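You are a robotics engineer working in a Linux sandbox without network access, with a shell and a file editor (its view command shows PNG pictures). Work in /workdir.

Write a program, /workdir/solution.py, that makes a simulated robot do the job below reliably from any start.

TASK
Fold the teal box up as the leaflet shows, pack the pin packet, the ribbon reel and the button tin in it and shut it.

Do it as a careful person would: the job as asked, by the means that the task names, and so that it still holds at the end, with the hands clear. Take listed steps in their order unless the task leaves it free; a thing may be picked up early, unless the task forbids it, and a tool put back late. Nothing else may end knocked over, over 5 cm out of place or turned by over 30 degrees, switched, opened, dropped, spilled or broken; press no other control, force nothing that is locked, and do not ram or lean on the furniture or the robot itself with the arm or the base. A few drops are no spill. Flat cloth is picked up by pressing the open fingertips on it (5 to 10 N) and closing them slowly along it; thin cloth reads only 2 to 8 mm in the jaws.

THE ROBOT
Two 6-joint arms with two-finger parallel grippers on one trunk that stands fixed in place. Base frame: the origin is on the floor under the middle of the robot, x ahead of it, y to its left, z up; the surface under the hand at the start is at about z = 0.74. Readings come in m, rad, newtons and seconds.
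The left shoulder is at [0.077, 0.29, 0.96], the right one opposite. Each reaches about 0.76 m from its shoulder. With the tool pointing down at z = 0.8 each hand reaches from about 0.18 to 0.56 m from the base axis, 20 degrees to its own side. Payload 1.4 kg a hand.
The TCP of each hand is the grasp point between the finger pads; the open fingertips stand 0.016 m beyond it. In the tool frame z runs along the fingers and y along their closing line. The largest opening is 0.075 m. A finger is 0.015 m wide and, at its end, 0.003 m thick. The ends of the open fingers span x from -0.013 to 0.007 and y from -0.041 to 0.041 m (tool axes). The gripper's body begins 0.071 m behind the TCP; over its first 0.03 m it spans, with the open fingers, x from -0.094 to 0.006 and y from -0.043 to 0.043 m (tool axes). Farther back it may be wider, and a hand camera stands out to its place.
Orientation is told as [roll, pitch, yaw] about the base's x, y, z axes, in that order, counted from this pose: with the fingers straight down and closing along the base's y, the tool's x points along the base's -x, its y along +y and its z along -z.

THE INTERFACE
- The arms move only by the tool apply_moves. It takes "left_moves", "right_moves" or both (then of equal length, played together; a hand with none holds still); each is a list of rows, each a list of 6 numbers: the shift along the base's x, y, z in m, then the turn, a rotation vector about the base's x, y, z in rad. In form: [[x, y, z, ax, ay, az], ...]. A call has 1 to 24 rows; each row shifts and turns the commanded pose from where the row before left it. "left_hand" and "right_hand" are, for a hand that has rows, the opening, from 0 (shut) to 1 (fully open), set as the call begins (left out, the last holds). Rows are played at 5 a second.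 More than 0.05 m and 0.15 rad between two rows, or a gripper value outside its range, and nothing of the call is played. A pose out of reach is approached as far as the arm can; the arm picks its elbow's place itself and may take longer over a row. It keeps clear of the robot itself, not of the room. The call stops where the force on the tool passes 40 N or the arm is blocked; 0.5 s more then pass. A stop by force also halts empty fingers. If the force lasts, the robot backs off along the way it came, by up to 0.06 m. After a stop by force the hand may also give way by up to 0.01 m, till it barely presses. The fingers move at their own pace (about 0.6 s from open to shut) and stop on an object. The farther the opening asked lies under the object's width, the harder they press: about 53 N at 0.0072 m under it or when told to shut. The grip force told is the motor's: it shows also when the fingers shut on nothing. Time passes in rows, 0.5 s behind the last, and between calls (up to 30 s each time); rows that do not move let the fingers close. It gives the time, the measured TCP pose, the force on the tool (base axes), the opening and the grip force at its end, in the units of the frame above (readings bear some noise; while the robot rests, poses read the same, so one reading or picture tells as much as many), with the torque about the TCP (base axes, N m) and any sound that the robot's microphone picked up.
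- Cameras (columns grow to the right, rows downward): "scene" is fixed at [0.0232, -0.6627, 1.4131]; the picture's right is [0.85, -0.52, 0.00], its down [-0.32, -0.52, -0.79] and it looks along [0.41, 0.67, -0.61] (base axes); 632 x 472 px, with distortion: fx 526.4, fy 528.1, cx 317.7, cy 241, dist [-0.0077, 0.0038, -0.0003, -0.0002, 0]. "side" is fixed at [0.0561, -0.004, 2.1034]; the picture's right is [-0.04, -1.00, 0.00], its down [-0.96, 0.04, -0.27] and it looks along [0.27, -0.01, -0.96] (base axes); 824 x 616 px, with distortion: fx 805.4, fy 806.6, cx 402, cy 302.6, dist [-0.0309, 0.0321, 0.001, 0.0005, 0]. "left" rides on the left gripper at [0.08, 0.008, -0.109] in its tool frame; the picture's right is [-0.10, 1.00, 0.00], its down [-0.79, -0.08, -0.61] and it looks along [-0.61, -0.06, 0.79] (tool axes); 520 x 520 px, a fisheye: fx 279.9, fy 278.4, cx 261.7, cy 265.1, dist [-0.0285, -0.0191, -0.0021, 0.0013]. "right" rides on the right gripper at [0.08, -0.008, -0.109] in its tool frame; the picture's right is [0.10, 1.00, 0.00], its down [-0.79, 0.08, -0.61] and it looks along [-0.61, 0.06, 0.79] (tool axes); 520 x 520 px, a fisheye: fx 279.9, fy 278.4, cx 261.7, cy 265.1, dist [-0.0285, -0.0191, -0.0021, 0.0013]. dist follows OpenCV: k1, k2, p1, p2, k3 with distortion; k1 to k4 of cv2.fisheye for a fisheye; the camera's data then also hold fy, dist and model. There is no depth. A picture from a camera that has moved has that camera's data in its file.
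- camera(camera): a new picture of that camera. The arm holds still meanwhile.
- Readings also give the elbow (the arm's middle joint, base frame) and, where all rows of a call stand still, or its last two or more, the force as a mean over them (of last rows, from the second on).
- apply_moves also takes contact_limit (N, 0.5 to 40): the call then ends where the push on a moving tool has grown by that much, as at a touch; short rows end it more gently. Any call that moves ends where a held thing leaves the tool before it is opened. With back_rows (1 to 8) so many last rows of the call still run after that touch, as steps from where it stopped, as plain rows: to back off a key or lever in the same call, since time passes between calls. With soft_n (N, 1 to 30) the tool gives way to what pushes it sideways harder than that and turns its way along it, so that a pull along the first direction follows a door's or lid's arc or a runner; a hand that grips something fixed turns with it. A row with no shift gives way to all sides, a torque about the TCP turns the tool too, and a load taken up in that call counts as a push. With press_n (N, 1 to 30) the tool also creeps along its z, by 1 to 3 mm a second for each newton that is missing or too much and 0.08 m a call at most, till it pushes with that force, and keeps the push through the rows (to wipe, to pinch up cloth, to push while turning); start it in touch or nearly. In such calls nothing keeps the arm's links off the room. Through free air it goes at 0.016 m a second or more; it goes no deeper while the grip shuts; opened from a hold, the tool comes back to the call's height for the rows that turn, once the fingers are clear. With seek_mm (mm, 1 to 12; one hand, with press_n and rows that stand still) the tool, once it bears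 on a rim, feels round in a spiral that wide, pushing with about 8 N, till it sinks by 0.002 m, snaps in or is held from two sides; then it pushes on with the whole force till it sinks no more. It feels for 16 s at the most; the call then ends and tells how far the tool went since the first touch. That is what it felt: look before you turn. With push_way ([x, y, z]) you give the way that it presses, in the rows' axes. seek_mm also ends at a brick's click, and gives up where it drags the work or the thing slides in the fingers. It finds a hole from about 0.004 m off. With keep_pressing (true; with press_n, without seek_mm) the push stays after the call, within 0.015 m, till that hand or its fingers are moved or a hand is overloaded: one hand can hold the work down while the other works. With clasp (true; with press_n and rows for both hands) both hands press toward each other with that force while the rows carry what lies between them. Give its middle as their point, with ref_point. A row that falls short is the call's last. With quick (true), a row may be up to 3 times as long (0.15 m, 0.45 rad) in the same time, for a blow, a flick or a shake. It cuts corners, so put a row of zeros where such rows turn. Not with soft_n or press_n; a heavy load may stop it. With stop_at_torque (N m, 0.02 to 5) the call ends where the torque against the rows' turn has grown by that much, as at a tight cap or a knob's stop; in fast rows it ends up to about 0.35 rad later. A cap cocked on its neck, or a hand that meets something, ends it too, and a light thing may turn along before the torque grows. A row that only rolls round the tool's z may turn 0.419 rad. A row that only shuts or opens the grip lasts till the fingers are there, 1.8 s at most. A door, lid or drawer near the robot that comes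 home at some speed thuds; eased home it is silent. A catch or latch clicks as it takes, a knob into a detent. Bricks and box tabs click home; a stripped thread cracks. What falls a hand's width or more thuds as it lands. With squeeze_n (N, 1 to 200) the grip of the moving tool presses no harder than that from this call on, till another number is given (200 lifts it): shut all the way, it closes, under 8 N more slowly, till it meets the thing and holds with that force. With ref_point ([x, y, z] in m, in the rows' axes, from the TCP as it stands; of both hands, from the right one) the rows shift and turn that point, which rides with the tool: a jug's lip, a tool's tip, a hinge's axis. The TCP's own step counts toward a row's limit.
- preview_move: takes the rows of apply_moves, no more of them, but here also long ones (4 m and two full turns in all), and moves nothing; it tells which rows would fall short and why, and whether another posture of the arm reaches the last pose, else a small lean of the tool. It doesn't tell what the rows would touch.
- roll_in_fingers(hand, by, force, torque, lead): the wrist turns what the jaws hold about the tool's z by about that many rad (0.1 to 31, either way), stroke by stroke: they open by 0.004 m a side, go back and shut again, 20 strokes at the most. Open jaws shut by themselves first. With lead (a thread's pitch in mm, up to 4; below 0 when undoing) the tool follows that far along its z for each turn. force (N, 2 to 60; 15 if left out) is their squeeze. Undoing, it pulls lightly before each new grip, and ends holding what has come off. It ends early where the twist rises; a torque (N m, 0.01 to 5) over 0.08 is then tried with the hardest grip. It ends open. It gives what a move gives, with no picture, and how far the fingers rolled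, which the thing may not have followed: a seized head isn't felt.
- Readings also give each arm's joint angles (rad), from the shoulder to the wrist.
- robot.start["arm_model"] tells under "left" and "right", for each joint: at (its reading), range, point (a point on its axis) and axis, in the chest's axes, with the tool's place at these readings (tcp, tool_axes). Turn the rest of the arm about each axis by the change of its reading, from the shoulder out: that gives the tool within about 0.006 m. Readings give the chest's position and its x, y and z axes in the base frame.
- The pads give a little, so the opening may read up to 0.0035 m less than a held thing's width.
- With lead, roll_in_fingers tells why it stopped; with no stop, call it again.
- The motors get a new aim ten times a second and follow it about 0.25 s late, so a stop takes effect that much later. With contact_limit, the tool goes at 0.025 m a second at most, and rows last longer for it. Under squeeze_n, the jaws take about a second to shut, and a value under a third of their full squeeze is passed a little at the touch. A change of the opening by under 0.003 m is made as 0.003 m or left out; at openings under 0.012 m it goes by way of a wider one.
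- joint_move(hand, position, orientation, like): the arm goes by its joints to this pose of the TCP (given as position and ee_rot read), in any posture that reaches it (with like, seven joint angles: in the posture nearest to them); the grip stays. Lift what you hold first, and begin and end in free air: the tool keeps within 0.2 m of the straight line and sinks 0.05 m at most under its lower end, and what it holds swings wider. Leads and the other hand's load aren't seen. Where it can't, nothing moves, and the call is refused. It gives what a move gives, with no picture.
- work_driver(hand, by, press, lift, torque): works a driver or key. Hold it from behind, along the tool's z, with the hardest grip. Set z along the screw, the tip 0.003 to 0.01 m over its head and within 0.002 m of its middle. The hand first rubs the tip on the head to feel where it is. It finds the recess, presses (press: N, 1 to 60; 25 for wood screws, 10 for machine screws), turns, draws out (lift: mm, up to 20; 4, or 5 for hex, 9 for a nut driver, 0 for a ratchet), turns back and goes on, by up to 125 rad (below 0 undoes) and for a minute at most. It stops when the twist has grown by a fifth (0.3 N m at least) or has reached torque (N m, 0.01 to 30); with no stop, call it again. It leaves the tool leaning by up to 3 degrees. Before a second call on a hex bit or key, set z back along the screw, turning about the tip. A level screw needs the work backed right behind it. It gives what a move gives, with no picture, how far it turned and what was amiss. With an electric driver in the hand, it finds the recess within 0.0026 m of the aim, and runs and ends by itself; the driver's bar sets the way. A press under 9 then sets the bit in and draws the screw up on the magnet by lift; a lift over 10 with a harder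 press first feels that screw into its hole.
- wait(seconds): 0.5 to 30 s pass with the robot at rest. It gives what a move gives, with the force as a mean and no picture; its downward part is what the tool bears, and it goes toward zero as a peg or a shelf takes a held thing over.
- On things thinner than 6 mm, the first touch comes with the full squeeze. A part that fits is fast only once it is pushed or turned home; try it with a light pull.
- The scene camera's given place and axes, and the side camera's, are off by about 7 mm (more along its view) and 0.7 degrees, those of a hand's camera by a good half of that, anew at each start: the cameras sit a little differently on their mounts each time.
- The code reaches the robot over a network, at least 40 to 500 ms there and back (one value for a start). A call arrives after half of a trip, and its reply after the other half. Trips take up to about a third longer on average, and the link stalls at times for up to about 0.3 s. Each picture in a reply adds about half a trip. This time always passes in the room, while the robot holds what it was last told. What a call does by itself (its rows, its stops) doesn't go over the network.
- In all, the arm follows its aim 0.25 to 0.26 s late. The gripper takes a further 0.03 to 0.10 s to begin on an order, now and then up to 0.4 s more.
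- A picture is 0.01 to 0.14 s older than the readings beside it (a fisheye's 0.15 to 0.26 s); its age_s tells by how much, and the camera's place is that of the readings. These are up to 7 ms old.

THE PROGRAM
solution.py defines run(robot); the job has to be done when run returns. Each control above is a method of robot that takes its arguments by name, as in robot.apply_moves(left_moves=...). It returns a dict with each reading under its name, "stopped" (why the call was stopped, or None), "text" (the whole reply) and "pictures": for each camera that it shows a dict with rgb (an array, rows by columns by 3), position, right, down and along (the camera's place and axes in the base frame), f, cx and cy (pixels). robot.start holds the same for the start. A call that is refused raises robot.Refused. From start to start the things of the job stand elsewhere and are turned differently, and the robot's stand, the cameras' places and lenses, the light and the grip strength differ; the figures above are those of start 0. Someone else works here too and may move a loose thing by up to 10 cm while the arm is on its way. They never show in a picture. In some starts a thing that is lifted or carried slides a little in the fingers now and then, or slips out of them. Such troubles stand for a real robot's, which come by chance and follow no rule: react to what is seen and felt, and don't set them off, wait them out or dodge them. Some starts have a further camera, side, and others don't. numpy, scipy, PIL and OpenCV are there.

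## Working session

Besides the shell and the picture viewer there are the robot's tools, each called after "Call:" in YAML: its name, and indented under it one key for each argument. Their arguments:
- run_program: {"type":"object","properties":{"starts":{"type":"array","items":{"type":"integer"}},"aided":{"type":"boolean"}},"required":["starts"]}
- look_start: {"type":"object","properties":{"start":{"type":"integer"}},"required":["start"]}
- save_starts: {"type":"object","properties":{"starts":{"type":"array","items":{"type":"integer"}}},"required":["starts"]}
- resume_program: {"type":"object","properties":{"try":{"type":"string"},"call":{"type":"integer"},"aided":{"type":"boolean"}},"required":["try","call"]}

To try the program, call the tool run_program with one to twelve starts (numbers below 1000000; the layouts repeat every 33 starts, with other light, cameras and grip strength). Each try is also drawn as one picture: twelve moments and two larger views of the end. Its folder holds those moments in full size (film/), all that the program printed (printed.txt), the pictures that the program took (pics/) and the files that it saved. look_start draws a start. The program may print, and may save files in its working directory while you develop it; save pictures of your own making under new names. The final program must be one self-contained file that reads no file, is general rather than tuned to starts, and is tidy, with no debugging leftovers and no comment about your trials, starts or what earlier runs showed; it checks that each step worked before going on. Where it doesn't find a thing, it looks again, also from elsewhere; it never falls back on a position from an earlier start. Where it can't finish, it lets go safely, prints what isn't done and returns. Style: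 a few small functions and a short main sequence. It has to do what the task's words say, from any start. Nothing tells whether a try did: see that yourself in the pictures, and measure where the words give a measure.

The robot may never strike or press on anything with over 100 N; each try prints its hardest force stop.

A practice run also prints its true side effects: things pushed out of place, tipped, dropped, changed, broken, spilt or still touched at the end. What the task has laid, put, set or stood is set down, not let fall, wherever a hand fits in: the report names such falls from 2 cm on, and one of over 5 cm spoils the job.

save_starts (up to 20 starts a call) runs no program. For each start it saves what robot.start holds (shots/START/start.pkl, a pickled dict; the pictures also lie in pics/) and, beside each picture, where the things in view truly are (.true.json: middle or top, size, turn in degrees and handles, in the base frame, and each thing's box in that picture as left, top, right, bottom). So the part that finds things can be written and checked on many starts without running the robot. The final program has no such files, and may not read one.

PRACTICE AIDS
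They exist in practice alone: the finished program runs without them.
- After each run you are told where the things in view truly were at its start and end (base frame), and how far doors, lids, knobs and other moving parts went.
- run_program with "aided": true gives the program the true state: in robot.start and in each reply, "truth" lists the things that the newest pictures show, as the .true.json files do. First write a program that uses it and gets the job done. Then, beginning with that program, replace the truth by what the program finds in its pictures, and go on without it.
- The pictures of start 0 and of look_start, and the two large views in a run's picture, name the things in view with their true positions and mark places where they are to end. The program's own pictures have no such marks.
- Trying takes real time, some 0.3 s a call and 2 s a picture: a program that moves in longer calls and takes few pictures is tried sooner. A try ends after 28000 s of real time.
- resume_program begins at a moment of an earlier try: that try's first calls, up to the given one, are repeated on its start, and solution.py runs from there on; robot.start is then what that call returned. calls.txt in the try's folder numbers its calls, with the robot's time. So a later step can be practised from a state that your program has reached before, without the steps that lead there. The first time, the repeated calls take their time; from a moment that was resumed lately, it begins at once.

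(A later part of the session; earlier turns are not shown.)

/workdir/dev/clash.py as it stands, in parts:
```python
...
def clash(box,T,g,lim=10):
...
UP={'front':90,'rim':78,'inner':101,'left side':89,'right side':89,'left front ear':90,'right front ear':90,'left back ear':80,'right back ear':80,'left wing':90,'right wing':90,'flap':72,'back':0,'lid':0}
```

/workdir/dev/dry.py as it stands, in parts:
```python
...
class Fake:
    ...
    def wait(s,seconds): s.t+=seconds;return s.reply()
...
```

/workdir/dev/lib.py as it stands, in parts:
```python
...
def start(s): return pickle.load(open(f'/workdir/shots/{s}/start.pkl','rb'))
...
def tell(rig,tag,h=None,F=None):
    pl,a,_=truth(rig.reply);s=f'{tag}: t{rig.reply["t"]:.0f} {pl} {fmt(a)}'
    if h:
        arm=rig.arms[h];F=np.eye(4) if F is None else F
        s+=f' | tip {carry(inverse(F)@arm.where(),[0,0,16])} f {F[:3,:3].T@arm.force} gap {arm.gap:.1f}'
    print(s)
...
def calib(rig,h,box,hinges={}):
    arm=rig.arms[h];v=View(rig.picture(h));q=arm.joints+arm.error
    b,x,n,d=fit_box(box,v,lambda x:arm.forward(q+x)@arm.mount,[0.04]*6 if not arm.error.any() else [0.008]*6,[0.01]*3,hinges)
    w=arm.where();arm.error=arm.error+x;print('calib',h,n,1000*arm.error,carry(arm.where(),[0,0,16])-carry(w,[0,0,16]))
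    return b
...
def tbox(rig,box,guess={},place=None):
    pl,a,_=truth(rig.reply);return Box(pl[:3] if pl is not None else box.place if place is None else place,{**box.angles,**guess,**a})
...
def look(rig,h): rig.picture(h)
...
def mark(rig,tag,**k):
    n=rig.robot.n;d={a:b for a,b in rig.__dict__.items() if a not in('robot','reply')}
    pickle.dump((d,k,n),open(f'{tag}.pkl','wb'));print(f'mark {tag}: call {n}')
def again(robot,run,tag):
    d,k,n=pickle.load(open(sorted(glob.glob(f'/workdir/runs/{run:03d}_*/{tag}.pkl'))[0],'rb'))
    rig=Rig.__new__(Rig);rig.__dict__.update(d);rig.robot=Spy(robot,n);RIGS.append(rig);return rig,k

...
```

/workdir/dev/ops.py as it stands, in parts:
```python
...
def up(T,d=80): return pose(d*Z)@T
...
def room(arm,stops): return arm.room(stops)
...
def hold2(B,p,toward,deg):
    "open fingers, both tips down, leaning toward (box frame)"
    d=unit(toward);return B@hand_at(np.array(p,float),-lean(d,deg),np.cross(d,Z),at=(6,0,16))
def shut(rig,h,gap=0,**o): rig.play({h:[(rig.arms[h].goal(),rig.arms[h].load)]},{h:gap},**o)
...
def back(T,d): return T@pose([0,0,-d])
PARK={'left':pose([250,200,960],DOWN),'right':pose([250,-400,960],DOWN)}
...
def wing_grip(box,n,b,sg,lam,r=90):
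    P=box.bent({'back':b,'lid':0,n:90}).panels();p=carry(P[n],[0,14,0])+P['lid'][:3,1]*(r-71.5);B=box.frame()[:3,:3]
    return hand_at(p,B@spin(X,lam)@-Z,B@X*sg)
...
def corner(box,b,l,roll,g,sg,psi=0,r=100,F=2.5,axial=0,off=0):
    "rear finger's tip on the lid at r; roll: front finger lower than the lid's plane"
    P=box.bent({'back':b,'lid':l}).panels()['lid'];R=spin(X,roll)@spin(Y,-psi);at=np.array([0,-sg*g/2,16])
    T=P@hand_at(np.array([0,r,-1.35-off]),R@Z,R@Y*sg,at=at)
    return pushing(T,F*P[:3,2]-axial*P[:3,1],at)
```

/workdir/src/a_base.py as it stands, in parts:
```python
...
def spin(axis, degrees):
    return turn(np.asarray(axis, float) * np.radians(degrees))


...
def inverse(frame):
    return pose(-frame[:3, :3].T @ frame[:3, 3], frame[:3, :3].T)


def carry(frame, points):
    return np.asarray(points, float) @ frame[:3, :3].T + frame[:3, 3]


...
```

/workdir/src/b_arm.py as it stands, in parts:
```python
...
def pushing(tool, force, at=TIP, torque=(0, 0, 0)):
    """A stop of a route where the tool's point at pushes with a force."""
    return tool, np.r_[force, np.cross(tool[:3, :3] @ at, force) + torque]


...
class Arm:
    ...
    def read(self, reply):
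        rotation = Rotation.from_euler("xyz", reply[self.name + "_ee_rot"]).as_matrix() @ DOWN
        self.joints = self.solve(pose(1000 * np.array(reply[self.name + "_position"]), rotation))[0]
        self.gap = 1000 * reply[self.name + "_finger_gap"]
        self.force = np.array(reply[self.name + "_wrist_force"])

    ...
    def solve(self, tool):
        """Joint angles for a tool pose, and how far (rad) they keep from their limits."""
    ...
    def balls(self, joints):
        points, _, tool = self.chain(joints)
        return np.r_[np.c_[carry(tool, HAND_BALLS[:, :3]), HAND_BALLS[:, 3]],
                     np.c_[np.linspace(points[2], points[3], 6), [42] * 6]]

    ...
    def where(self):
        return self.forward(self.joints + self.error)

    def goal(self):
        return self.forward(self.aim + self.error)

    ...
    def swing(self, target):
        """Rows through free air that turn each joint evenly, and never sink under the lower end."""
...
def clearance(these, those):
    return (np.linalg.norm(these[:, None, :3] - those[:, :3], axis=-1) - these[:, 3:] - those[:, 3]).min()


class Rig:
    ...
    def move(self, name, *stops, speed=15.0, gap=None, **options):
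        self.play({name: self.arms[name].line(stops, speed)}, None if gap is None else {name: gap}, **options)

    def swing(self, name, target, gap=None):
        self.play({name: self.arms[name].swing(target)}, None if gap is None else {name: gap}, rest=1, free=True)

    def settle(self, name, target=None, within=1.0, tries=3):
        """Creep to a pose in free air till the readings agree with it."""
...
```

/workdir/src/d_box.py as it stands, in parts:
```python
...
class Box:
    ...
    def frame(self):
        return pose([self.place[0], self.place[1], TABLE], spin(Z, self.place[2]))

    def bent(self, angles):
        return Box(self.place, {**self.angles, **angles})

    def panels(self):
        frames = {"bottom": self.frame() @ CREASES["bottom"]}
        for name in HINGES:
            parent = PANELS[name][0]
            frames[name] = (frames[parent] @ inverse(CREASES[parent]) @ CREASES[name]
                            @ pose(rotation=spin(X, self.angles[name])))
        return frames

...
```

```bash
cd /workdir; cat > solution.py <<'EOF'
import sys;sys.path.insert(0,'/workdir/dev')
from ops import *
def run(robot):
    rig,k=again(robot,51,'held')
    box=k['box'];h='right';arm=rig.arms[h];L=rig.arms['left'];B=box.frame()
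    n='left wing';W=lambda b,sg:wing_grip(box,n,b,sg,b*35/90,r=75);sg=1
    rig.swing(h,up(W(0,sg),70),gap=75);rig.settle(h);calib(rig,h,box);rig.move(h,W(0,sg),speed=12,gap=40);shut(rig,h,squeeze_n=12,rest=4)
    def P(b,f):
        Q=box.bent({'back':b}).panels()['lid'];return pushing(W(b,sg),f*Q[:3,2]-f*Q[:3,1])
    for a,b in((0,30),(30,60),(60,91)): rig.move(h,*[P(x,3.2) for x in np.linspace(a,b,4)[1:]],speed=15);tell(rig,f'b{b}',h,B)
    rig.robot.wait(seconds=5)
    rig.move(h,*[P(x,0) for x in np.linspace(90,52,4)],speed=20);shut(rig,h,35,squeeze_n=200);rig.move(h,back(arm.goal(),50));look(rig,h);tell(rig,'raised',h,B)
    rig.move('left',up(L.goal(),70));box=tbox(rig,box,{'back':50});mark(rig,'raised',box=box);B=box.frame()
    T=hold2(B,[0,-71,46],-Y,44);rig.move('left',up(T,30),T,pushing(T,-9*Z,(6,0,16)),speed=10);look(rig,'side');tell(rig,'rim','left',B);box=tbox(rig,box);mark(rig,'rim',box=box);B=box.frame()
    b0,l0=box.angles['back'],box.angles['lid']
    K=lambda b,l,roll,g=75,**k:corner(box,b,l,roll,g,sg,**k)
    st=[K(b0,l0,85,psi=20,F=0,off=12,r=108),K(65,5,68,psi=22,F=1.5,r=104),K(90,5,42,psi=22,F=2,axial=1.5),K(91,25,25,psi=18,axial=1.5)]
    rig.swing(h,up(back(st[0][0],70),40),gap=75);rig.move(h,back(st[0][0],70),free=True);rig.settle(h);calib(rig,h,box);rig.move(h,st[0],speed=12);tell(rig,'astride',h,B)
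    for T in st[1:]: rig.move(h,T,speed=10);look(rig,'side');tell(rig,'push',h,B)
    mark(rig,'half',box=box,sg=sg)
    rig.move(h,K(91,25,25,58,psi=18,F=3),gap=0,squeeze_n=4,rest=4);g=58 if os.environ.get('DRY') else arm.gap;look(rig,'side');tell(rig,'touch',h,B)
    rig.move(h,K(91,25,25,g-10,psi=18,F=4.5),gap=g-13,squeeze_n=16,rest=3);g=48 if os.environ.get('DRY') else arm.gap;look(rig,'side');tell(rig,'pinched',h,B)
    rig.move(h,K(90,25,25,g,psi=18,F=4,axial=6))
    rig.move('left',L.goal(),up(back(L.goal(),40),20));rig.swing('left',PARK['left']);look(rig,'side');tell(rig,'alone',h,B)
    for l in (45,65,74,81):
        rig.move(h,K(89,l,25,g,psi=18*(80-l)/55,F=4.5,axial=4*(80-l)/55),speed=10);look(rig,'side');tell(rig,f'l{l}',h,B)
    rig.move(h,K(89,81,15,75,F=4),K(89,83,5,75,F=5),gap=75,squeeze_n=200);look(rig,'side');tell(rig,'opened',h,B)
    rig.move(h,K(90,90,-3,75,F=8),K(90,90,-3,75,F=14),speed=8,rest=3);look(rig,'side');tell(rig,'home',h,B)
    rig.move(h,K(90,90,-3,75,F=0),up(K(90,90,-3,75,F=0)[0],110));look(rig,h);tell(rig,'end');rig.robot.wait(seconds=15);look(rig,'side');tell(rig,'later')
EOF
python3 dev/dry.py 26 2>&1 | grep -av '^ *File\|\^\^\|level\|open \|free' | tail -22
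```

```text
[301] 
b30: t17 room 0.23 arms 66 table 82
b60: t19 room 0.38 arms 19 table 128
b91: t22 room 0.06 arms -20 table 128
raised: t32 room 0.07 arms -20 table 129
rim: t38 room 0.71 arms 19 table 31
astride: t47 room 0.23 arms 73 table 148
push: t50 room 0.49 arms 155 table 153
push: t52 room 0.50 arms 94 table 181
push: t54 room 0.50 arms 54 table 181
touch: t56 room 0.52 arms 61 table 176
pinched: t58 room 0.52 arms 65 table 173
alone: t66 room 0.30 arms 66 table 63
l45: t68 room 0.53 arms 278 table 173
l65: t70 room 0.58 arms 242 table 157
l74: t72 room 0.53 arms 223 table 133
l81: t73 room 0.41 arms 205 table 111
opened: t75 room 0.47 arms 212 table 117
home: t78 room 0.66 arms 239 table 113
end: t81 room 0.30 arms 208 table 113
later: t81 room 9.00 arms 999 table 999
```

```bash
cd /workdir; cat > /tmp/t.py <<'EOF'
import sys;sys.path.insert(0,'/workdir/dev')
from clash import *
arm=Arm('right',start(26));L=Arm('left',start(26));box=Box((404,-169,179),UP);B=box.frame()
for p,az in(([0,-15,3],30),([20,-25,3],30),([10,-20,3],50)):
 TL=hold2(B,p,spin(Z,az)@-Y,45);LB=L.balls(L.solve(TL)[0]);print(p,az,L.room([TL]),clash(box,TL,75))
 for r,l0,l1,sg in((60,0,35,-1),(60,0,25,1),(75,0,15,1),(90,0,15,1)):
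    print(r,l0,l1,sg)
    for b in(60,75,90):
        T=wing_grip(box,'left wing',b,sg,l0+(l1-l0)*b/90,r=r);print('  ',b,round(arm.room([T]),2),round(clearance(arm.balls(arm.solve(T)[0]),LB)),clash(box.bent({'back':b}),T,2.7,18).replace('f-/LW -0','').replace('f+/LW -0',''))
EOF
python3 /tmp/t.py
```

```text
[0, -15, 3] 30 0.666204924373223 f+/bottom 0, f+/F -1, f+/Rim -1, f+/In -1, f+/LF 3, f+/table 3, f-/bottom 0, f-/RS 7, f-/table 3
60 0 35 -1
   60 0.35 35 f+/Lid 10, , f-/Lid 10, f-/Fl 14, , body/Fl 14
   75 0.23 23 f+/Lid 9, f+/Fl 13, , f-/Lid 9, f-/Fl 8, , body/Fl 5
   90 0.09 21 f+/Lid 7, f+/Fl 9, , f-/Lid 7, f-/Fl 2, , body/Fl -1
60 0 25 1
   60 0.45 26 f+/Lid 9, , f-/Lid 9, 
   75 0.35 4 f+/Lid 8, , f-/Lid 8, 
   90 0.25 -15 f+/Lid 7, , f-/Lid 7, , body/Fl 16
75 0 15 1
   60 0.44 50 f+/Lid 8, , f-/Lid 8, 
   75 0.36 35 f+/Lid 7, f+/Fl 12, , f-/Lid 7, , body/Fl 15
   90 0.29 18 f+/Lid 7, f+/Fl 1, , f-/Lid 7, f-/Fl 15, , body/Fl 4
90 0 15 1
   60 0.4 63 f+/Lid 8, , f-/Lid 8, 
   75 0.32 49 f+/Lid 7, f+/Fl 5, , f-/Lid 7, 
   90 0.24 32 f+/Lid 7, f+/Fl -1, , f-/Lid 7, f-/Fl 13, 
[20, -25, 3] 30 0.5808009343286242 f+/bottom 0, f+/F -1, f+/Rim -1, f+/In -1, f+/table 3, f-/bottom 0, f-/RS -1, f-/table 3
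60 0 35 -1
   60 0.35 51 f+/Lid 10, , f-/Lid 10, f-/Fl 14, , body/Fl 14
   75 0.23 38 f+/Lid 9, f+/Fl 13, , f-/Lid 9, f-/Fl 8, , body/Fl 5
   90 0.09 32 f+/Lid 7, f+/Fl 9, , f-/Lid 7, f-/Fl 2, , body/Fl -1
60 0 25 1
   60 0.45 41 f+/Lid 9, , f-/Lid 9, 
   75 0.35 18 f+/Lid 8, , f-/Lid 8, 
   90 0.25 -3 f+/Lid 7, , f-/Lid 7, , body/Fl 16
75 0 15 1
   60 0.44 66 f+/Lid 8, , f-/Lid 8, 
   75 0.36 46 f+/Lid 7, f+/Fl 12, , f-/Lid 7, , body/Fl 15
   90 0.29 26 f+/Lid 7, f+/Fl 1, , f-/Lid 7, f-/Fl 15, , body/Fl 4
90 0 15 1
   60 0.4 78 f+/Lid 8, , f-/Lid 8, 
   75 0.32 59 f+/Lid 7, f+/Fl 5, , f-/Lid 7, 
   90 0.24 40 f+/Lid 7, f+/Fl -1, , f-/Lid 7, f-/Fl 13, 
[10, -20, 3] 50 0.4816615778718064 f+/bottom 0, f+/F -1, f+/Rim -1, f+/In -1, f+/table 3, f-/bottom 0, f-/RS 1, f-/table 3
60 0 35 -1
   60 0.35 53 f+/Lid 10, , f-/Lid 10, f-/Fl 14, , body/Fl 14
   75 0.23 39 f+/Lid 9, f+/Fl 13, , f-/Lid 9, f-/Fl 8, , body/Fl 5
   90 0.09 33 f+/Lid 7, f+/Fl 9, , f-/Lid 7, f-/Fl 2, , body/Fl -1
60 0 25 1
   60 0.45 35 f+/Lid 9, , f-/Lid 9, 
   75 0.35 20 f+/Lid 8, , f-/Lid 8, 
   90 0.25 -1 f+/Lid 7, , f-/Lid 7, , body/Fl 16
75 0 15 1
   60 0.44 58 f+/Lid 8, , f-/Lid 8, 
   75 0.36 45 f+/Lid 7, f+/Fl 12, , f-/Lid 7, , body/Fl 15
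   90 0.29 28 f+/Lid 7, f+/Fl 1, , f-/Lid 7, f-/Fl 15, , body/Fl 4
90 0 15 1
   60 0.4 70 f+/Lid 8, , f-/Lid 8, 
   75 0.32 57 f+/Lid 7, f+/Fl 5, , f-/Lid 7, 
   90 0.24 41 f+/Lid 7, f+/Fl -1, , f-/Lid 7, f-/Fl 13, 
```

```bash
cd /workdir; cat > /tmp/t.py <<'EOF'
import sys;sys.path.insert(0,'/workdir/dev')
from clash import *
arm=Arm('right',start(26));L=Arm('left',start(26));box=Box((404,-169,179),UP);B=box.frame()
for p,az,dg in(([0,5,3],30,45),([0,0,3],20,42),([0,-10,3],0,45),([0,-10,3],10,42),([0,-10,3],10,38)):
 TL=hold2(B,p,spin(Z,az)@-Y,dg);LB=L.balls(L.solve(TL)[0]);print(p,az,dg,round(L.room([TL]),2),clash(box,TL,75,14))
 C=lambda T,g,**a:print('    ',round(arm.room([T]),2),round(clearance(arm.balls(arm.solve(T[0] if isinstance(T,tuple) else T)[0]),LB)),clash(box.bent(a),T,g,14).replace('f-/LW -0','').replace('f+/LW -0',''),'| L',[x for x in clash(box.bent(a),TL,75,20).split(', ') if 'Fl' in x or 'W' in x or 'Lid' in x])
 for b in(50,): C(wing_grip(box,'left wing',b,-1,b*.4,r=75),2.7,back=b)
 for b,l,roll,psi in((22,2,110,15),(45,4,85,20),(65,5,68,22),(90,5,42,22),(91,12,25,20),(91,25,25,18)): C(corner(box,b,l,roll,75,1,psi=psi,off=15*(roll>90)),75,back=b,lid=l)
EOF
python3 /tmp/t.py
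```

```text
[0, 5, 3] 30 45 0.66 f+/bottom 0, f+/F 11, f+/Rim 5, f+/In 5, f+/table 3, f-/bottom 0, f-/RS 7, f-/table 3
     0.45 47 f+/Lid 10, , f-/Lid 10,  | L []
     0.51 161 f-/Lid -0, f-/Fl -0, body/Fl 13 | L []
     0.48 121 f-/Lid -0, f-/Fl 5 | L []
     0.53 86 f-/Lid -1 | L []
     0.5 49 f+/Fl 10, f-/Lid -1 | L []
     0.52 45 f+/Fl 12, f-/Lid -1 | L ['body/Lid 19']
     0.51 23 f+/Fl 12, f-/Lid -1 | L ['f-/RW 20', 'body/Lid -1', 'body/Fl 10', 'body/RW 19']
[0, 0, 3] 20 42 0.74 f+/bottom 0, f+/Rim 9, f+/In 9, f+/table 3, f-/bottom 0, f-/RS 12, f-/table 3
     0.45 41 f+/Lid 10, , f-/Lid 10,  | L []
     0.51 167 f-/Lid -0, f-/Fl -0, body/Fl 13 | L []
     0.48 126 f-/Lid -0, f-/Fl 5 | L []
     0.53 91 f-/Lid -1 | L []
     0.5 51 f+/Fl 10, f-/Lid -1 | L []
     0.52 47 f+/Fl 12, f-/Lid -1 | L []
     0.51 22 f+/Fl 12, f-/Lid -1 | L ['body/Lid 0', 'body/Fl 10']
[0, -10, 3] 0 45 0.83 f+/bottom 0, f+/Rim 11, f+/In 11, f+/table 3, f-/bottom 0, f-/Rim 11, f-/In 11, f-/table 3
     0.45 41 f+/Lid 10, , f-/Lid 10,  | L []
     0.51 192 f-/Lid -0, f-/Fl -0, body/Fl 13 | L []
     0.48 152 f-/Lid -0, f-/Fl 5 | L []
     0.53 114 f-/Lid -1 | L []
     0.5 66 f+/Fl 10, f-/Lid -1 | L []
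     0.52 60 f+/Fl 12, f-/Lid -1 | L []
     0.51 31 f+/Fl 12, f-/Lid -1 | L ['body/Fl 10']
[0, -10, 3] 10 42 0.81 f+/bottom 0, f+/F 13, f+/Rim 8, f+/In 8, f+/LF 12, f+/table 3, f-/bottom 0, f-/table 3
     0.45 41 f+/Lid 10, , f-/Lid 10,  | L []
     0.51 183 f-/Lid -0, f-/Fl -0, body/Fl 13 | L []
     0.48 142 f-/Lid -0, f-/Fl 5 | L []
     0.53 106 f-/Lid -1 | L []
     0.5 61 f+/Fl 10, f-/Lid -1 | L []
     0.52 55 f+/Fl 12, f-/Lid -1 | L []
     0.51 27 f+/Fl 12, f-/Lid -1 | L ['body/Lid 15', 'body/Fl 10']
[0, -10, 3] 10 38 0.81 f+/bottom 0, f+/Rim 13, f+/In 12, f+/table 3, f-/bottom 0, f-/table 3
     0.45 37 f+/Lid 10, , f-/Lid 10,  | L []
     0.51 175 f-/Lid -0, f-/Fl -0, body/Fl 13 | L []
     0.48 134 f-/Lid -0, f-/Fl 5 | L []
     0.53 98 f-/Lid -1 | L []
     0.5 55 f+/Fl 10, f-/Lid -1 | L []
     0.52 49 f+/Fl 12, f-/Lid -1 | L []
     0.51 23 f+/Fl 12, f-/Lid -1 | L ['body/Lid 8', 'body/Fl 11']
```

```bash
cd /workdir; cat > solution.py <<'EOF'
import sys;sys.path.insert(0,'/workdir/dev')
from ops import *
def run(robot):
    rig,k=again(robot,51,'held')
    box=k['box'];h='right';arm=rig.arms[h];L=rig.arms['left'];B=box.frame()
    T=hold2(B,[0,-10,3],-Y,45);rig.move('left',up(L.goal(),60),up(T,60));rig.settle('left');calib(rig,'left',box);rig.move('left',T,pushing(T,-11*Z,(6,0,16)),speed=12);tell(rig,'held','left',B)
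    n='left wing';W=lambda b,sg:wing_grip(box,n,b,sg,-8+b*.4,r=80);sg=-1
    rig.swing(h,up(W(0,sg),70),gap=75);rig.settle(h);calib(rig,h,box);rig.move(h,W(0,sg),speed=12,gap=40);shut(rig,h,squeeze_n=12,rest=4)
    def P(b,f):
        Q=box.bent({'back':b}).panels()['lid'];return pushing(W(b,sg),f*Q[:3,2]-f*Q[:3,1])
    for a,b in((0,30),(30,55)): rig.move(h,*[P(x,3) for x in np.linspace(a,b,4)[1:]],speed=15);tell(rig,f'b{b}',h,B)
    rig.robot.wait(seconds=5)
    rig.move(h,*[P(x,0) for x in np.linspace(55,30,4)],speed=20);shut(rig,h,35,squeeze_n=200);rig.move(h,back(arm.goal(),60));look(rig,'side');tell(rig,'raised',h,B)
    box=tbox(rig,box,{'back':24});mark(rig,'raised',box=box);B=box.frame();sg=1
    b0,l0=box.angles['back'],box.angles['lid']
    K=lambda b,l,roll,g=75,**k:corner(box,b,l,roll,g,sg,**k)
    st=[K(b0,l0,100,psi=15,F=0,off=20,r=115),K(45,4,85,psi=20,F=1.5,r=108),K(65,5,68,psi=22,F=1.5,r=104),K(90,5,42,psi=22,F=2,axial=1.5),K(91,13,25,psi=20,axial=1.5)]
    rig.swing(h,up(back(st[0][0],60),90),gap=75);rig.move(h,back(st[0][0],60),free=True);rig.settle(h);calib(rig,h,box);rig.move(h,st[0],speed=12);tell(rig,'astride',h,B)
    for T in st[1:]: rig.move(h,T,speed=10);look(rig,'side');tell(rig,'push',h,B)
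    mark(rig,'half',box=box,sg=sg)
    rig.move(h,K(91,13,25,58,psi=20,F=3),gap=0,squeeze_n=4,rest=4);g=58 if os.environ.get('DRY') else arm.gap;look(rig,'side');tell(rig,'touch',h,B)
    rig.move(h,K(91,13,25,g-10,psi=20,F=4.5),gap=g-13,squeeze_n=16,rest=3);g=48 if os.environ.get('DRY') else arm.gap;look(rig,'side');tell(rig,'pinched',h,B)
    rig.move(h,K(90,13,25,g,psi=20,F=4,axial=6))
    rig.move('left',L.goal(),up(back(L.goal(),70),10));rig.swing('left',PARK['left']);look(rig,'side');tell(rig,'alone',h,B)
    for l in (30,45,65,74,81):
        rig.move(h,K(89,l,25,g,psi=18*(80-l)/55,F=4.5,axial=4*(80-l)/55),speed=10);look(rig,'side');tell(rig,f'l{l}',h,B)
    rig.move(h,K(89,81,15,75,F=4),K(89,83,5,75,F=5),gap=75,squeeze_n=200);look(rig,'side');tell(rig,'opened',h,B)
    rig.move(h,K(90,90,-3,75,F=8),K(90,90,-3,75,F=14),speed=8,rest=3);look(rig,'side');tell(rig,'home',h,B)
    rig.move(h,K(90,90,-3,75,F=0),up(K(90,90,-3,75,F=0)[0],110));look(rig,h);tell(rig,'end');rig.robot.wait(seconds=15);look(rig,'side');tell(rig,'later')
EOF
python3 dev/dry.py 26 2>&1 | grep -av '^ *File\|\^\^\|level\|open \|free' | tail -22
```

```text
[301] 
held: t6 room 0.70 arms 182 table 17
b30: t15 room 0.30 arms 76 table 72
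b55: t17 room 0.45 arms 51 table 150
raised: t27 room 0.38 arms 51 table 143
   JOINTS right [-57.  76. 120. 157. -62. -21.] -0.03816325583028801
Traceback (most recent call last):
lib.Trouble: the right hand cannot reach [ 386. -404.  934.]
```

```bash
cd /workdir; sed -i 's/rig.swing(h,up(back(st\[0\]\[0\],60),90),gap=75);rig.move(h,back(st\[0\]\[0\],60),free=True)/rig.swing(h,up(back(st[0][0],50),25),gap=75);rig.move(h,back(st[0][0],50),free=True)/; s/K(b0,l0,100,psi=15/K(b0,l0,104,psi=24/' solution.py; python3 dev/dry.py 26 2>&1 | grep -av '^ *File\|\^\^\|level\|open \|free' | tail -22
```

```text
[301] 
held: t6 room 0.70 arms 182 table 17
b30: t15 room 0.30 arms 76 table 72
b55: t17 room 0.45 arms 51 table 150
raised: t27 room 0.38 arms 51 table 143
astride: t35 room 0.34 arms 116 table 76
push: t38 room 0.41 arms 147 table 85
push: t40 room 0.50 arms 103 table 156
push: t42 room 0.50 arms 51 table 181
push: t44 room 0.51 arms 43 table 174
touch: t46 room 0.53 arms 43 table 167
pinched: t48 room 0.53 arms 44 table 163
alone: t57 room 0.30 arms 45 table 17
l30: t59 room 0.53 arms 321 table 165
l45: t61 room 0.53 arms 278 table 175
l65: t63 room 0.58 arms 242 table 157
l74: t65 room 0.53 arms 223 table 133
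l81: t66 room 0.41 arms 205 table 111
opened: t68 room 0.47 arms 212 table 117
home: t71 room 0.66 arms 239 table 113
end: t74 room 0.30 arms 208 table 113
later: t74 room 9.00 arms 999 table 999
```

```bash
cd /workdir; python3 - <<'EOF'
s=open('solution.py').read()
s=s.replace("rig.swing(h,up(back(st[0][0],50),25),gap=75);rig.move(h,back(st[0][0],50),free=True)","A=K(b0,l0,125,psi=24,off=18,r=180)[0];rig.swing(h,up(A,100),gap=75);rig.move(h,A,back(st[0][0],50),free=True)")
open('solution.py','w').write(s)
EOF
python3 dev/dry.py 26 2>&1 | grep -av '^ *File\|\^\^\|level\|open \|free' | grep -a 'astr\|JOINT\|Trou'
```

```text
astride: t36 room 0.34 arms 120 table 76
```

Call:
resume_program:
  try: "051_start26"
  call: 300
  aided: true

```text
start 26: the program ran to its end; ended at 810 s after 59 calls; force stops 0; side effects: notions flap is still touched; picture: runs/054_start26/film.png
truly, at the start (base frame, m): teal box middle [0.429, -0.182, 0.741], turned -87.0 degrees; pin packet middle [0.438, 0.128, 0.756], turned -87.0 degrees; teal box inside top [0.431, -0.182, 0.743], turned -87.0 degrees; ribbon reel middle [0.363, 0.122, 0.756], turned 90.0 degrees; button tin middle [0.287, 0.131, 0.756], turned -98.0 degrees; teal box left front ear middle [0.323, -0.085, 0.741], turned to -0.0 degrees (shut 90.0, open 0.0); goods tray middle [0.363, 0.127, 0.745], turned -90.0 degrees; teal box wall top middle [0.306, -0.189, 0.741], turned to -0.0 degrees (shut 90.0, open 0.0); teal box front wall middle [0.331, -0.188, 0.741], turned to -0.0 degrees (shut 90.0, open 0.0); teal box inner wall middle [0.282, -0.191, 0.741], turned to 0.0 degrees (shut 90.0, open 0.0); teal box left side middle [0.423, -0.079, 0.741], turned to 0.0 degrees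 (shut 90.0, open 0.0); teal box right front ear middle [0.335, -0.291, 0.741], turned to -0.0 degrees (shut 90.0, open 0.0); teal box right side middle [0.435, -0.285, 0.741], turned to 0.0 degrees (shut 90.0, open 0.0); teal box left back ear middle [0.521, -0.074, 0.741], turned to 0.0 degrees (shut 90.0, open 0.0); teal box back wall middle [0.527, -0.177, 0.741], turned to -0.0 degrees (shut 90.0, open 0.0); teal box right back ear middle [0.533, -0.28, 0.741], turned to 0.0 degrees (shut 90.0, open 0.0)
truly, at the end (base frame, m): teal box middle [0.397, -0.105, 0.741], turned 180.0 degrees; pin packet middle [0.438, 0.128, 0.756], turned -87.0 degrees; teal box inside top [0.397, -0.107, 0.743], turned 180.0 degrees; ribbon reel middle [0.363, 0.122, 0.756], turned 90.0 degrees; button tin middle [0.287, 0.131, 0.756], turned -98.0 degrees; teal box lid flap middle [0.397, -0.106, 0.911], turned to -5.5 degrees (shut 90.0, open 0.0); teal box lid middle [0.396, -0.157, 0.839], turned to 60.3 degrees (shut 90.0, open 0.0); teal box right lid wing middle [0.323, -0.142, 0.831], turned to 103.0 degrees (shut 90.0, open 0.0); teal box left lid wing middle [0.474, -0.143, 0.831], turned to 87.3 degrees (shut 90.0, open 0.0); teal box wall top middle [0.398, -0.031, 0.785], turned to 77.8 degrees (shut 90.0, open 0.0); teal box inner wall middle [0.397, -0.035, 0.765], turned to 101.1 degrees (shut 90.0, open 0.0); teal box front wall middle [0.398, -0.028, 0.763], turned to 89.5 degrees (shut 90.0, open 0.0); teal box right side middle [0.315, -0.104, 0.763], turned to 89.0 degrees (shut 90.0, open 0.0); teal box left side middle [0.479, -0.106, 0.763], turned to 89.0 degrees (shut 90.0, open 0.0); teal box right back ear middle [0.339, -0.179, 0.763], turned to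 87.4 degrees (shut 90.0, open 0.0); teal box back wall middle [0.396, -0.19, 0.761], turned to 65.9 degrees (shut 90.0, open 0.0)
truly, parts that move: teal box left front ear turns from 90 (shut) to 0 (open) degrees: -0 at the start, -0 to 89.5 on the way, 89.5 at the end; teal box wall top turns from 90 (shut) to 0 (open) degrees: -0 at the start, -0 to 78.2 on the way, 77.8 at the end; teal box front wall turns from 90 (shut) to 0 (open) degrees: -0 at the start, -0 to 89.5 on the way, 89.5 at the end; teal box inner wall turns from 90 (shut) to 0 (open) degrees: 0 at the start, 0 to 101.1 on the way, 101.1 at the end; teal box left side turns from 90 (shut) to 0 (open) degrees: 0 at the start, 0 to 89 on the way, 89 at the end; teal box right front ear turns from 90 (shut) to 0 (open) degrees: -0 at the start, -0 to 89.5 on the way, 89.5 at the end; teal box right side turns from 90 (shut) to 0 (open) degrees: 0 at the start, 0 to 89 on the way, 89 at the end; teal box left back ear turns from 90 (shut) to 0 (open) degrees: 0 at the start, 0 to 90.1 on the way, 89.5 at the end
96. -152.  179.  741.    0.] F90 Rim78 In101 B22 Fl65 LS88 LB80 LW86 RS88 RW103 | tip [  2.4 205.6  76.1] f [-0.2  0.6  1.2] gap 74.8
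push: t752 [ 396. -152.  179.  741.    0.] F90 Rim78 In101 B49 Lid7 Fl65 LS88 LB85 RS88 RB85 RW103 | tip [  4.3 146.6 144.9] f [-2.  -0.1 -0.5] gap 74.8
push: t754 [ 397. -152.  179.  741.    0.] F90 Rim78 In101 B68 Lid9 Fl65 LS88 LB87 RS88 RB87 RW103 | tip [  3.1  99.4 166.6] f [-1.2  2.  -0.9] gap 74.8
push: t757 [ 397. -152.  179.  741.    0.] F90 Rim78 In101 B91 Lid11 Fl65 LS88 LB90 RS88 RB90 RW103 | tip [  6.1  39.9 168.4] f [-1.4  2.   0.5] gap 74.8
push: t759 [ 397. -152.  179.  741.    0.] F90 Rim78 In101 B91 Lid21 Fl65 LS88 LB90 RS88 RB90 RW103 | tip [  7.3  30.1 158.8] f [-0.1  2.2  2.1] gap 74.8
mark half: call 333
touch: t761 [ 397. -152.  179.  741.    0.] F90 Rim78 In101 B91 Lid23 Fl65 LS88 LB90 RS88 RB90 RW103 | tip [  7.   29.3 160. ] f [-0.3  1.4  0.8] gap 53.1
pinched: t764 [ 397. -152.  179.  741.    0.] F90 Rim78 In101 B91 Lid25 Fl65 LS88 LB90 RS88 RB90 RW103 | tip [  7.3  29.  158.9] f [-1.3  0.4  2.8] gap 41.1
alone: t773 [ 395. -152.  179.  741.    0.] Rim78 In101 B90 Lid24 Fl81 LS88 LB90 LW86 RS88 RB90 RW103 | tip [ 10.8  35.2 152.8] f [ 0.  -1.5  4. ] gap 41.5
l30: t776 [ 396. -150.  179.  741.    0.] F90 Rim78 In101 B91 Lid38 Fl78 LS88 LW86 RS88 RB90 RW103 | tip [  8.    6.2 136.9] f [ 1.7 -0.4  1.1] gap 41.3
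l45: t778 [ 395. -149.  180.  741.    0.] F90 Rim78 In101 B91 Lid51 Fl77 LS88 LW86 RS88 RB90 RW103 | tip [  6.  -13.9 116.8] f [1.3 0.3 0.8] gap 41.3
l65: t780 [ 398. -143.  180.  741.    0.] F90 Rim78 In101 B91 Lid70 Fl74 LS88 LW86 RS88 RB90 RW103 | tip [  0.2 -38.5  82.2] f [1.4 0.5 0.8] gap 41.3
l74: t782 [ 398. -141.  180.  741.    0.] F90 Rim78 In101 B91 Lid79 Fl69 LS88 LW87 RS88 RB90 RW103 | tip [ -1.3 -45.3  64.7] f [2.1 1.1 0.5] gap 41.3
l81: t784 [ 399. -140.  179.  741.    0.] F90 Rim78 In101 B91 Lid83 Fl54 LS89 LW87 RS89 RB90 RW103 | tip [ -4.2 -52.8  56.5] f [0.6 0.6 3.9] gap 41.3
opened: t787 [ 397. -148.  180.  741.    0.] F90 Rim78 In101 B91 Lid84 Fl48 LS89 LW87 RS89 RB90 RW103 | tip [  0.4 -56.4  58.7] f [-2.5 -0.4  4.2] gap 75.0
home: t790 [ 397. -148.  180.  741.    0.] F90 Rim78 In101 B90 Lid89 Fl-34 LS89 LW87 RS89 RB90 RW103 | tip [  2.4 -58.2  48.7] f [-0.8  1.1 18.8] gap 75.0
end: t793 [ 397. -105.  180.  741.    0.] F90 Rim78 In101 B67 Lid60 Fl-6 LS89 LW87 RS89 RB88 RW103
later: t793 [ 397. -105.  180.  741.    0.] F90 Rim78 In101 B67 Lid60 Fl-6 LS89 LW87 RS89 RB88 RW103
```

```bash
cd /workdir; head -12 runs/054_start26/printed.txt | cut -c1-200; ls runs/054_start26/pics runs/054_start26/film | head -70
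```

```text
calib left 69 [ 35.5  35.  -44.2  69.6  25.   28.5] [0.4 3.7 1. ]
held: t707 [ 395. -151. -179.  741.    0.] F90 Rim78 In101 LS89 LF90 LB79 LW103 RS89 RF90 RB80 | tip [ 4.9 -7.   4.4] f [ 1.8 -4.1 17.9] gap 74.6
calib right 47 [-36.1 -71.7  92.4 -85.3 -18.5  16.8] [  2.8 -15.6   7.5]
b30: t722 [ 396. -151. -179.  741.    0.] F90 Rim78 In101 B25 Fl68 LS88 LB80 LW88 RS88 RB80 | tip [-74.8 179.4  70.3] f [-1.4  3.7 -2.7] gap 2.7
b55: t724 [ 396. -151. -179.  741.    0.] F90 Rim78 In101 B51 Lid-9 Fl65 LS88 LB85 LW87 RS88 RB85 | tip [-75.2 153.  104.4] f [-3.   6.1 -3. ] gap 2.7
raised: t735 [ 396. -151.  179.  741.    0.] F90 Rim78 In101 B22 Fl65 LS88 LB80 LW86 RS88 RB80 | tip [-78.8 171.2 138.3] f [ 0.4  0.4 -0.9] gap 34.8
mark raised: call 318
calib right 111 [-45.6 -60.6  98.4 -86.6 -23.6   6.1] [-2.7 -0.8 -3.6]
astride: t749 [ 396. -152.  179.  741.    0.] F90 Rim78 In101 B22 Fl65 LS88 LB80 LW86 RS88 RW103 | tip [  2.4 205.6  76.1] f [-0.2  0.6  1.2] gap 74.8
push: t752 [ 396. -152.  179.  741.    0.] F90 Rim78 In101 B49 Lid7 Fl65 LS88 LB85 RS88 RB85 RW103 | tip [  4.3 146.6 144.9] f [-2.  -0.1 -0.5] gap 74.8
push: t754 [ 397. -152.  179.  741.    0.] F90 Rim78 In101 B68 Lid9 Fl65 LS88 LB87 RS88 RB87 RW103 | tip [  3.1  99.4 166.6] f [-1.2  2.  -0.9] gap 74.8
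push: t757 [ 397. -152.  179.  741.    0.] F90 Rim78 In101 B91 Lid11 Fl65 LS88 LB90 RS88 RB90 RW103 | tip [  6.1  39.9 168.4] f [-1.4  2.   0.5] gap 74.8
runs/054_start26/film:
00_696s.png
01_696s.png
02_733s.png
03_733s.png
04_733s.png
05_733s.png
06_773s.png
07_773s.png
08_773s.png
09_773s.png
10_810s.png
11_810s.png

runs/054_start26/pics:
361_left.json
361_left.png
367_right.json
367_right.png
377_side.json
377_side.png
383_right.json
383_right.png
386_side.json
386_side.png
388_side.json
388_side.png
390_side.json
390_side.png
392_side.json
392_side.png
394_side.json
394_side.png
396_side.json
396_side.png
401_side.json
401_side.png
403_side.json
403_side.png
405_side.json
405_side.png
407_side.json
407_side.png
409_side.json
409_side.png
411_side.json
411_side.png
413_side.json
413_side.png
415_side.json
415_side.png
417_right.json
417_right.png
419_side.json
419_side.png
```

View /workdir/runs/054_start26/film.png

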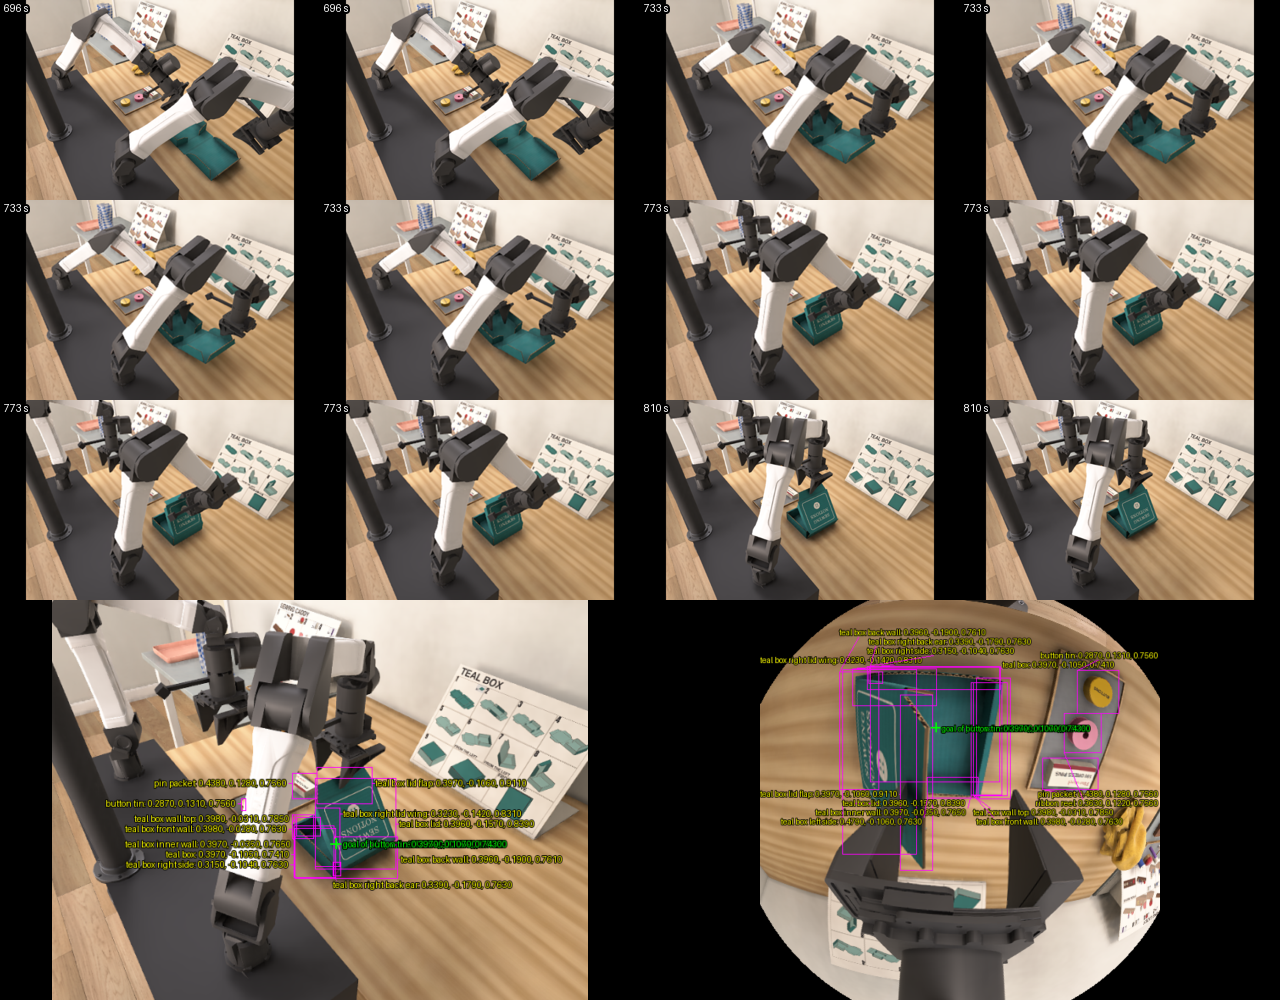

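```bash
cd /workdir; cat > solution.py <<'EOF'
import sys;sys.path.insert(0,'/workdir/dev')
from ops import *
def run(robot):
    rig,k=again(robot,54,'half')
    box=k['box'];sg=k['sg'];h='right';arm=rig.arms[h];L=rig.arms['left'];B=box.frame()
    K=lambda b,l,roll,g=75,**k:corner(box,b,l,roll,g,sg,**k)
    def say(t):
        look(rig,'side');tell(rig,t,h,B);b=tbox(rig,box);m=inverse(b.panels()['lid'])@arm.where()
        print('      A',carry(m,[0,-sg*arm.gap/2,16]),'B',carry(m,[0,sg*arm.gap/2,16]),'roll',round(np.degrees(np.arcsin(m[2,1]*sg))))
    O=dict(off=9,r=97)
    rig.move(h,K(91,13,25,psi=20,F=2,**O),K(91,13,30,psi=20,F=2,**O),speed=10);say('rolled')
    rig.move(h,K(91,13,30,56,psi=20,F=2,axial=2,**O),gap=56,rest=1);say('g56')
    rig.move(h,K(91,13,30,48,psi=20,F=2,axial=6,**O),gap=48,rest=1);say('g48')
    rig.move(h,K(91,13,30,41,psi=20,F=2,axial=9,**O),gap=41,rest=1);say('g41');g=41
    mark(rig,'pinched',box=box,sg=sg)
    rig.move('left',L.goal(),up(back(L.goal(),70),10));rig.swing('left',PARK['left']);say('alone')
    for l in (40,65,74,82):
        rig.move(h,K(90,l,30,g,psi=20*(82-l)/69,F=2.5,axial=7*(82-l)/69,**O),speed=14);say(f'l{l}')
    mark(rig,'low',box=box,sg=sg)
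    rig.move(h,K(90,82,27,49,F=4,**O),gap=49);say('o49')
    rig.move(h,K(90,84,14,57,F=5,**O),gap=57);say('o57')
    rig.move(h,K(90,87,0,60,F=6,**O),gap=60);say('o60')
    rig.move(h,K(90,90,-6,60,F=8,**O),K(90,90,-6,60,F=16,**O),speed=8,rest=3);say('home');mark(rig,'home',box=box,sg=sg)
    rig.move(h,K(90,90,-6,60,F=0,**O),up(K(90,90,-6,60,F=0,**O)[0],140));say('end');rig.robot.wait(seconds=15);say('later')
EOF
python3 dev/dry.py 26 2>&1 | grep -av '^ *File\|\^\^\|level\|open \|free\| A ' | tail -22
```

```text
[334] 
rolled: t2 room 0.49 arms 32 table 173
g56: t3 room 0.49 arms 32 table 173
g48: t4 room 0.49 arms 33 table 170
g41: t6 room 0.50 arms 33 table 167
alone: t14 room 0.30 arms 40 table 17
l40: t16 room 0.51 arms 268 table 170
l65: t18 room 0.57 arms 216 table 158
l74: t19 room 0.43 arms 189 table 132
l82: t21 room 0.28 arms 168 table 106
o49: t22 room 0.32 arms 172 table 110
o57: t23 room 0.41 arms 184 table 116
o60: t25 room 0.57 arms 211 table 126
home: t27 room 0.70 arms 232 table 120
end: t31 room 0.20 arms 195 table 120
later: t31 room 9.00 arms 999 table 999
```

Call:
resume_program:
  try: "054_start26"
  call: 333
  aided: true

```text
start 26: the program ran to its end; ended at 813 s after 31 calls; force stops 0; side effects: none; picture: runs/055_start26/film.png
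truly, at the start (base frame, m): teal box middle [0.429, -0.182, 0.741], turned -87.0 degrees; pin packet middle [0.438, 0.128, 0.756], turned -87.0 degrees; teal box inside top [0.431, -0.182, 0.743], turned -87.0 degrees; ribbon reel middle [0.363, 0.122, 0.756], turned 90.0 degrees; button tin middle [0.287, 0.131, 0.756], turned -98.0 degrees; teal box left front ear middle [0.323, -0.085, 0.741], turned to -0.0 degrees (shut 90.0, open 0.0); goods tray middle [0.363, 0.127, 0.745], turned -90.0 degrees; teal box wall top middle [0.306, -0.189, 0.741], turned to -0.0 degrees (shut 90.0, open 0.0); teal box front wall middle [0.331, -0.188, 0.741], turned to -0.0 degrees (shut 90.0, open 0.0); teal box inner wall middle [0.282, -0.191, 0.741], turned to 0.0 degrees (shut 90.0, open 0.0); teal box left side middle [0.423, -0.079, 0.741], turned to 0.0 degrees (shut 90.0, open 0.0); teal box right front ear middle [0.335, -0.291, 0.741], turned to -0.0 degrees (shut 90.0, open 0.0); teal box right side middle [0.435, -0.285, 0.741], turned to 0.0 degrees (shut 90.0, open 0.0); teal box left back ear middle [0.521, -0.074, 0.741], turned to 0.0 degrees (shut 90.0, open 0.0); teal box back wall middle [0.527, -0.177, 0.741], turned to -0.0 degrees (shut 90.0, open 0.0); teal box right back ear middle [0.533, -0.28, 0.741], turned to 0.0 degrees (shut 90.0, open 0.0)
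truly, at the end (base frame, m): teal box middle [0.399, -0.106, 0.741], turned -180.0 degrees; pin packet middle [0.438, 0.128, 0.756], turned -87.0 degrees; teal box inside top [0.399, -0.108, 0.743], turned -180.0 degrees; ribbon reel middle [0.363, 0.122, 0.756], turned 90.0 degrees; button tin middle [0.287, 0.131, 0.756], turned -98.0 degrees; teal box lid flap middle [0.4, -0.164, 0.925], turned to 39.6 degrees (shut 90.0, open 0.0); teal box lid middle [0.4, -0.194, 0.845], turned to 51.5 degrees (shut 90.0, open 0.0); teal box right lid wing middle [0.326, -0.178, 0.844], turned to 103.0 degrees (shut 90.0, open 0.0); teal box left lid wing middle [0.477, -0.177, 0.844], turned to 87.2 degrees (shut 90.0, open 0.0); teal box wall top middle [0.399, -0.033, 0.785], turned to 77.9 degrees (shut 90.0, open 0.0); teal box inner wall middle [0.399, -0.037, 0.765], turned to 100.9 degrees (shut 90.0, open 0.0); teal box front wall middle [0.399, -0.03, 0.763], turned to 89.5 degrees (shut 90.0, open 0.0); teal box right front ear middle [0.345, -0.033, 0.764], turned to 89.5 degrees (shut 90.0, open 0.0); teal box right side middle [0.318, -0.107, 0.763], turned to 88.8 degrees (shut 90.0, open 0.0); teal box left side middle [0.481, -0.106, 0.763], turned to 88.8 degrees (shut 90.0, open 0.0); teal box right back ear middle [0.342, -0.181, 0.763], turned to 85.9 degrees (shut 90.0, open 0.0)
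truly, parts that move: teal box left front ear turns from 90 (shut) to 0 (open) degrees: -0 at the start, -0 to 89.9 on the way, 89.5 at the end; teal box wall top turns from 90 (shut) to 0 (open) degrees: -0 at the start, -0 to 78.2 on the way, 77.9 at the end; teal box front wall turns from 90 (shut) to 0 (open) degrees: -0 at the start, -0 to 89.5 on the way, 89.5 at the end; teal box inner wall turns from 90 (shut) to 0 (open) degrees: 0 at the start, 0 to 100.9 on the way, 100.9 at the end; teal box left side turns from 90 (shut) to 0 (open) degrees: 0 at the start, 0 to 89 on the way, 88.8 at the end; teal box right front ear turns from 90 (shut) to 0 (open) degrees: -0 at the start, -0 to 89.9 on the way, 89.5 at the end; teal box right side turns from 90 (shut) to 0 (open) degrees: 0 at the start, 0 to 89 on the way, 88.8 at the end; teal box left back ear turns from 90 (shut) to 0 (open) degrees: 0 at the start, 0 to 90.1 on the way, 89.5 at the end
| tip [  6.6  45.5 147.4] f [-1.  -2.   9.1] gap 42.3
      A [  7.9  88.5 -11.1] B [  7.4 126.9   6.7] roll 25
mark pinched: call 341
alone: t775 [ 397. -152.  179.  741.    0.] Rim78 In101 B90 Lid18 Fl115 LS88 LB90 LW86 RS88 RB90 RW103 | tip [  6.8  45.7 147.4] f [-0.8 -2.  10.6] gap 42.6
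      A [  8.   88.4 -11.3] B [  7.7 127.1   6.5] roll 25
l40: t777 [ 397. -153.  179.  741.    0.] F90 Rim78 In101 B91 Lid41 Fl105 LS88 LW86 RS88 RF90 RW103 | tip [  2.5   5.1 125.3] f [ 0.8 -0.5  1.8] gap 41.4
      A [ 3.7 90.9 -9.5] B [  3.5 127.1  10.6] roll 29
l65: t780 [ 397. -147.  180.  741.    0.] F90 Rim78 In101 Lid65 Fl95 LS88 LF90 LW86 RS88 RF90 RW103 | tip [ -1.1 -27.9  88.2] f [0.8 0.9 1.1] gap 41.4
      A [ -0.5  66.7 122.8] B [ -0.7  61.2 163.9] roll 82
l74: t782 [ 396. -149.  180.  741.    0.] F90 Rim78 In101 Lid75 Fl81 LS88 LF90 LW87 RS88 RF90 RW103 | tip [ -1.5 -36.6  70.5] f [2.6 2.  0.1] gap 41.3
      A [ -1.9  74.4 122. ] B [ -2.3  70.4 163.1] roll 84
l82: t783 [ 396. -148.  180.  741.    0.] F90 Rim78 In101 Lid77 Fl76 LS88 LF90 LW87 RS88 RF90 RW103 | tip [ -4.4 -43.3  67. ] f [0.9 1.3 5.3] gap 41.5
      A [ -4.9  77.7 126.4] B [ -5.3  69.5 167.1] roll 79
mark low: call 352
o49: t786 [ 392. -149. -179.  741.    0.] F90 Rim78 In101 Lid82 Fl60 LS89 LF90 LW87 RS89 RF90 RW103 | tip [  0.6 -44.2  55.5] f [-3.9 -0.1  2.2] gap 49.6
      A [ -4.2  77.4 119.4] B [ -5.5  74.3 168.9] roll 86
o57: t787 [ 392. -149. -179.  741.    0.] F90 Rim78 In101 Lid83 Fl56 LS89 LF90 LW87 RS89 RF90 RW103 | tip [  1.7 -47.1  56.7] f [-2.4 -0.8  2.5] gap 56.6
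      A [ -2.9  76.1 117.6] B [ -4.8  83.5 173.7] roll 82
o60: t789 [ 392. -149. -179.  741.    0.] F90 Rim78 In101 Lid84 Fl50 LS89 LF90 LW87 RS89 RF90 RW103 | tip [  3.5 -48.2  58.9] f [-1.7 -1.9  2.4] gap 59.7
      A [ -1.3  75.5 116.3] B [ -3.   95.1 172.6] roll 71
home: t792 [ 392. -149. -179.  741.    0.] F90 Rim78 In101 Lid87 Fl15 LS89 LF90 LW87 RS89 RF90 RW103 | tip [  4.3 -48.4  53.5] f [-0.2 -1.4  9.5] gap 59.6
      A [ -0.6  75.9 114.3] B [ -2.  102.1 167.8] roll 64
mark home: call 360
end: t796 [ 399. -106. -180.  741.    0.] F90 Rim78 In101 Lid52 Fl40 LS89 LF90 LW87 RS89 RF90 RW103 | tip [ -0.9 -51.5 200.6] f [ 1.3  1.5 -0.4] gap 59.7
      A [  1.3 146.5 139.1] B [  1.1 137.  198. ] roll 81
later: t796 [ 399. -106. -180.  741.    0.] F90 Rim78 In101 Lid52 Fl40 LS89 LF90 LW87 RS89 RF90 RW103 | tip [ -0.9 -51.5 200.6] f [ 1.3  1.5 -0.4] gap 59.7
      A [  1.3 146.5 139.1] B [  1.1 137.  198. ] roll 81
```

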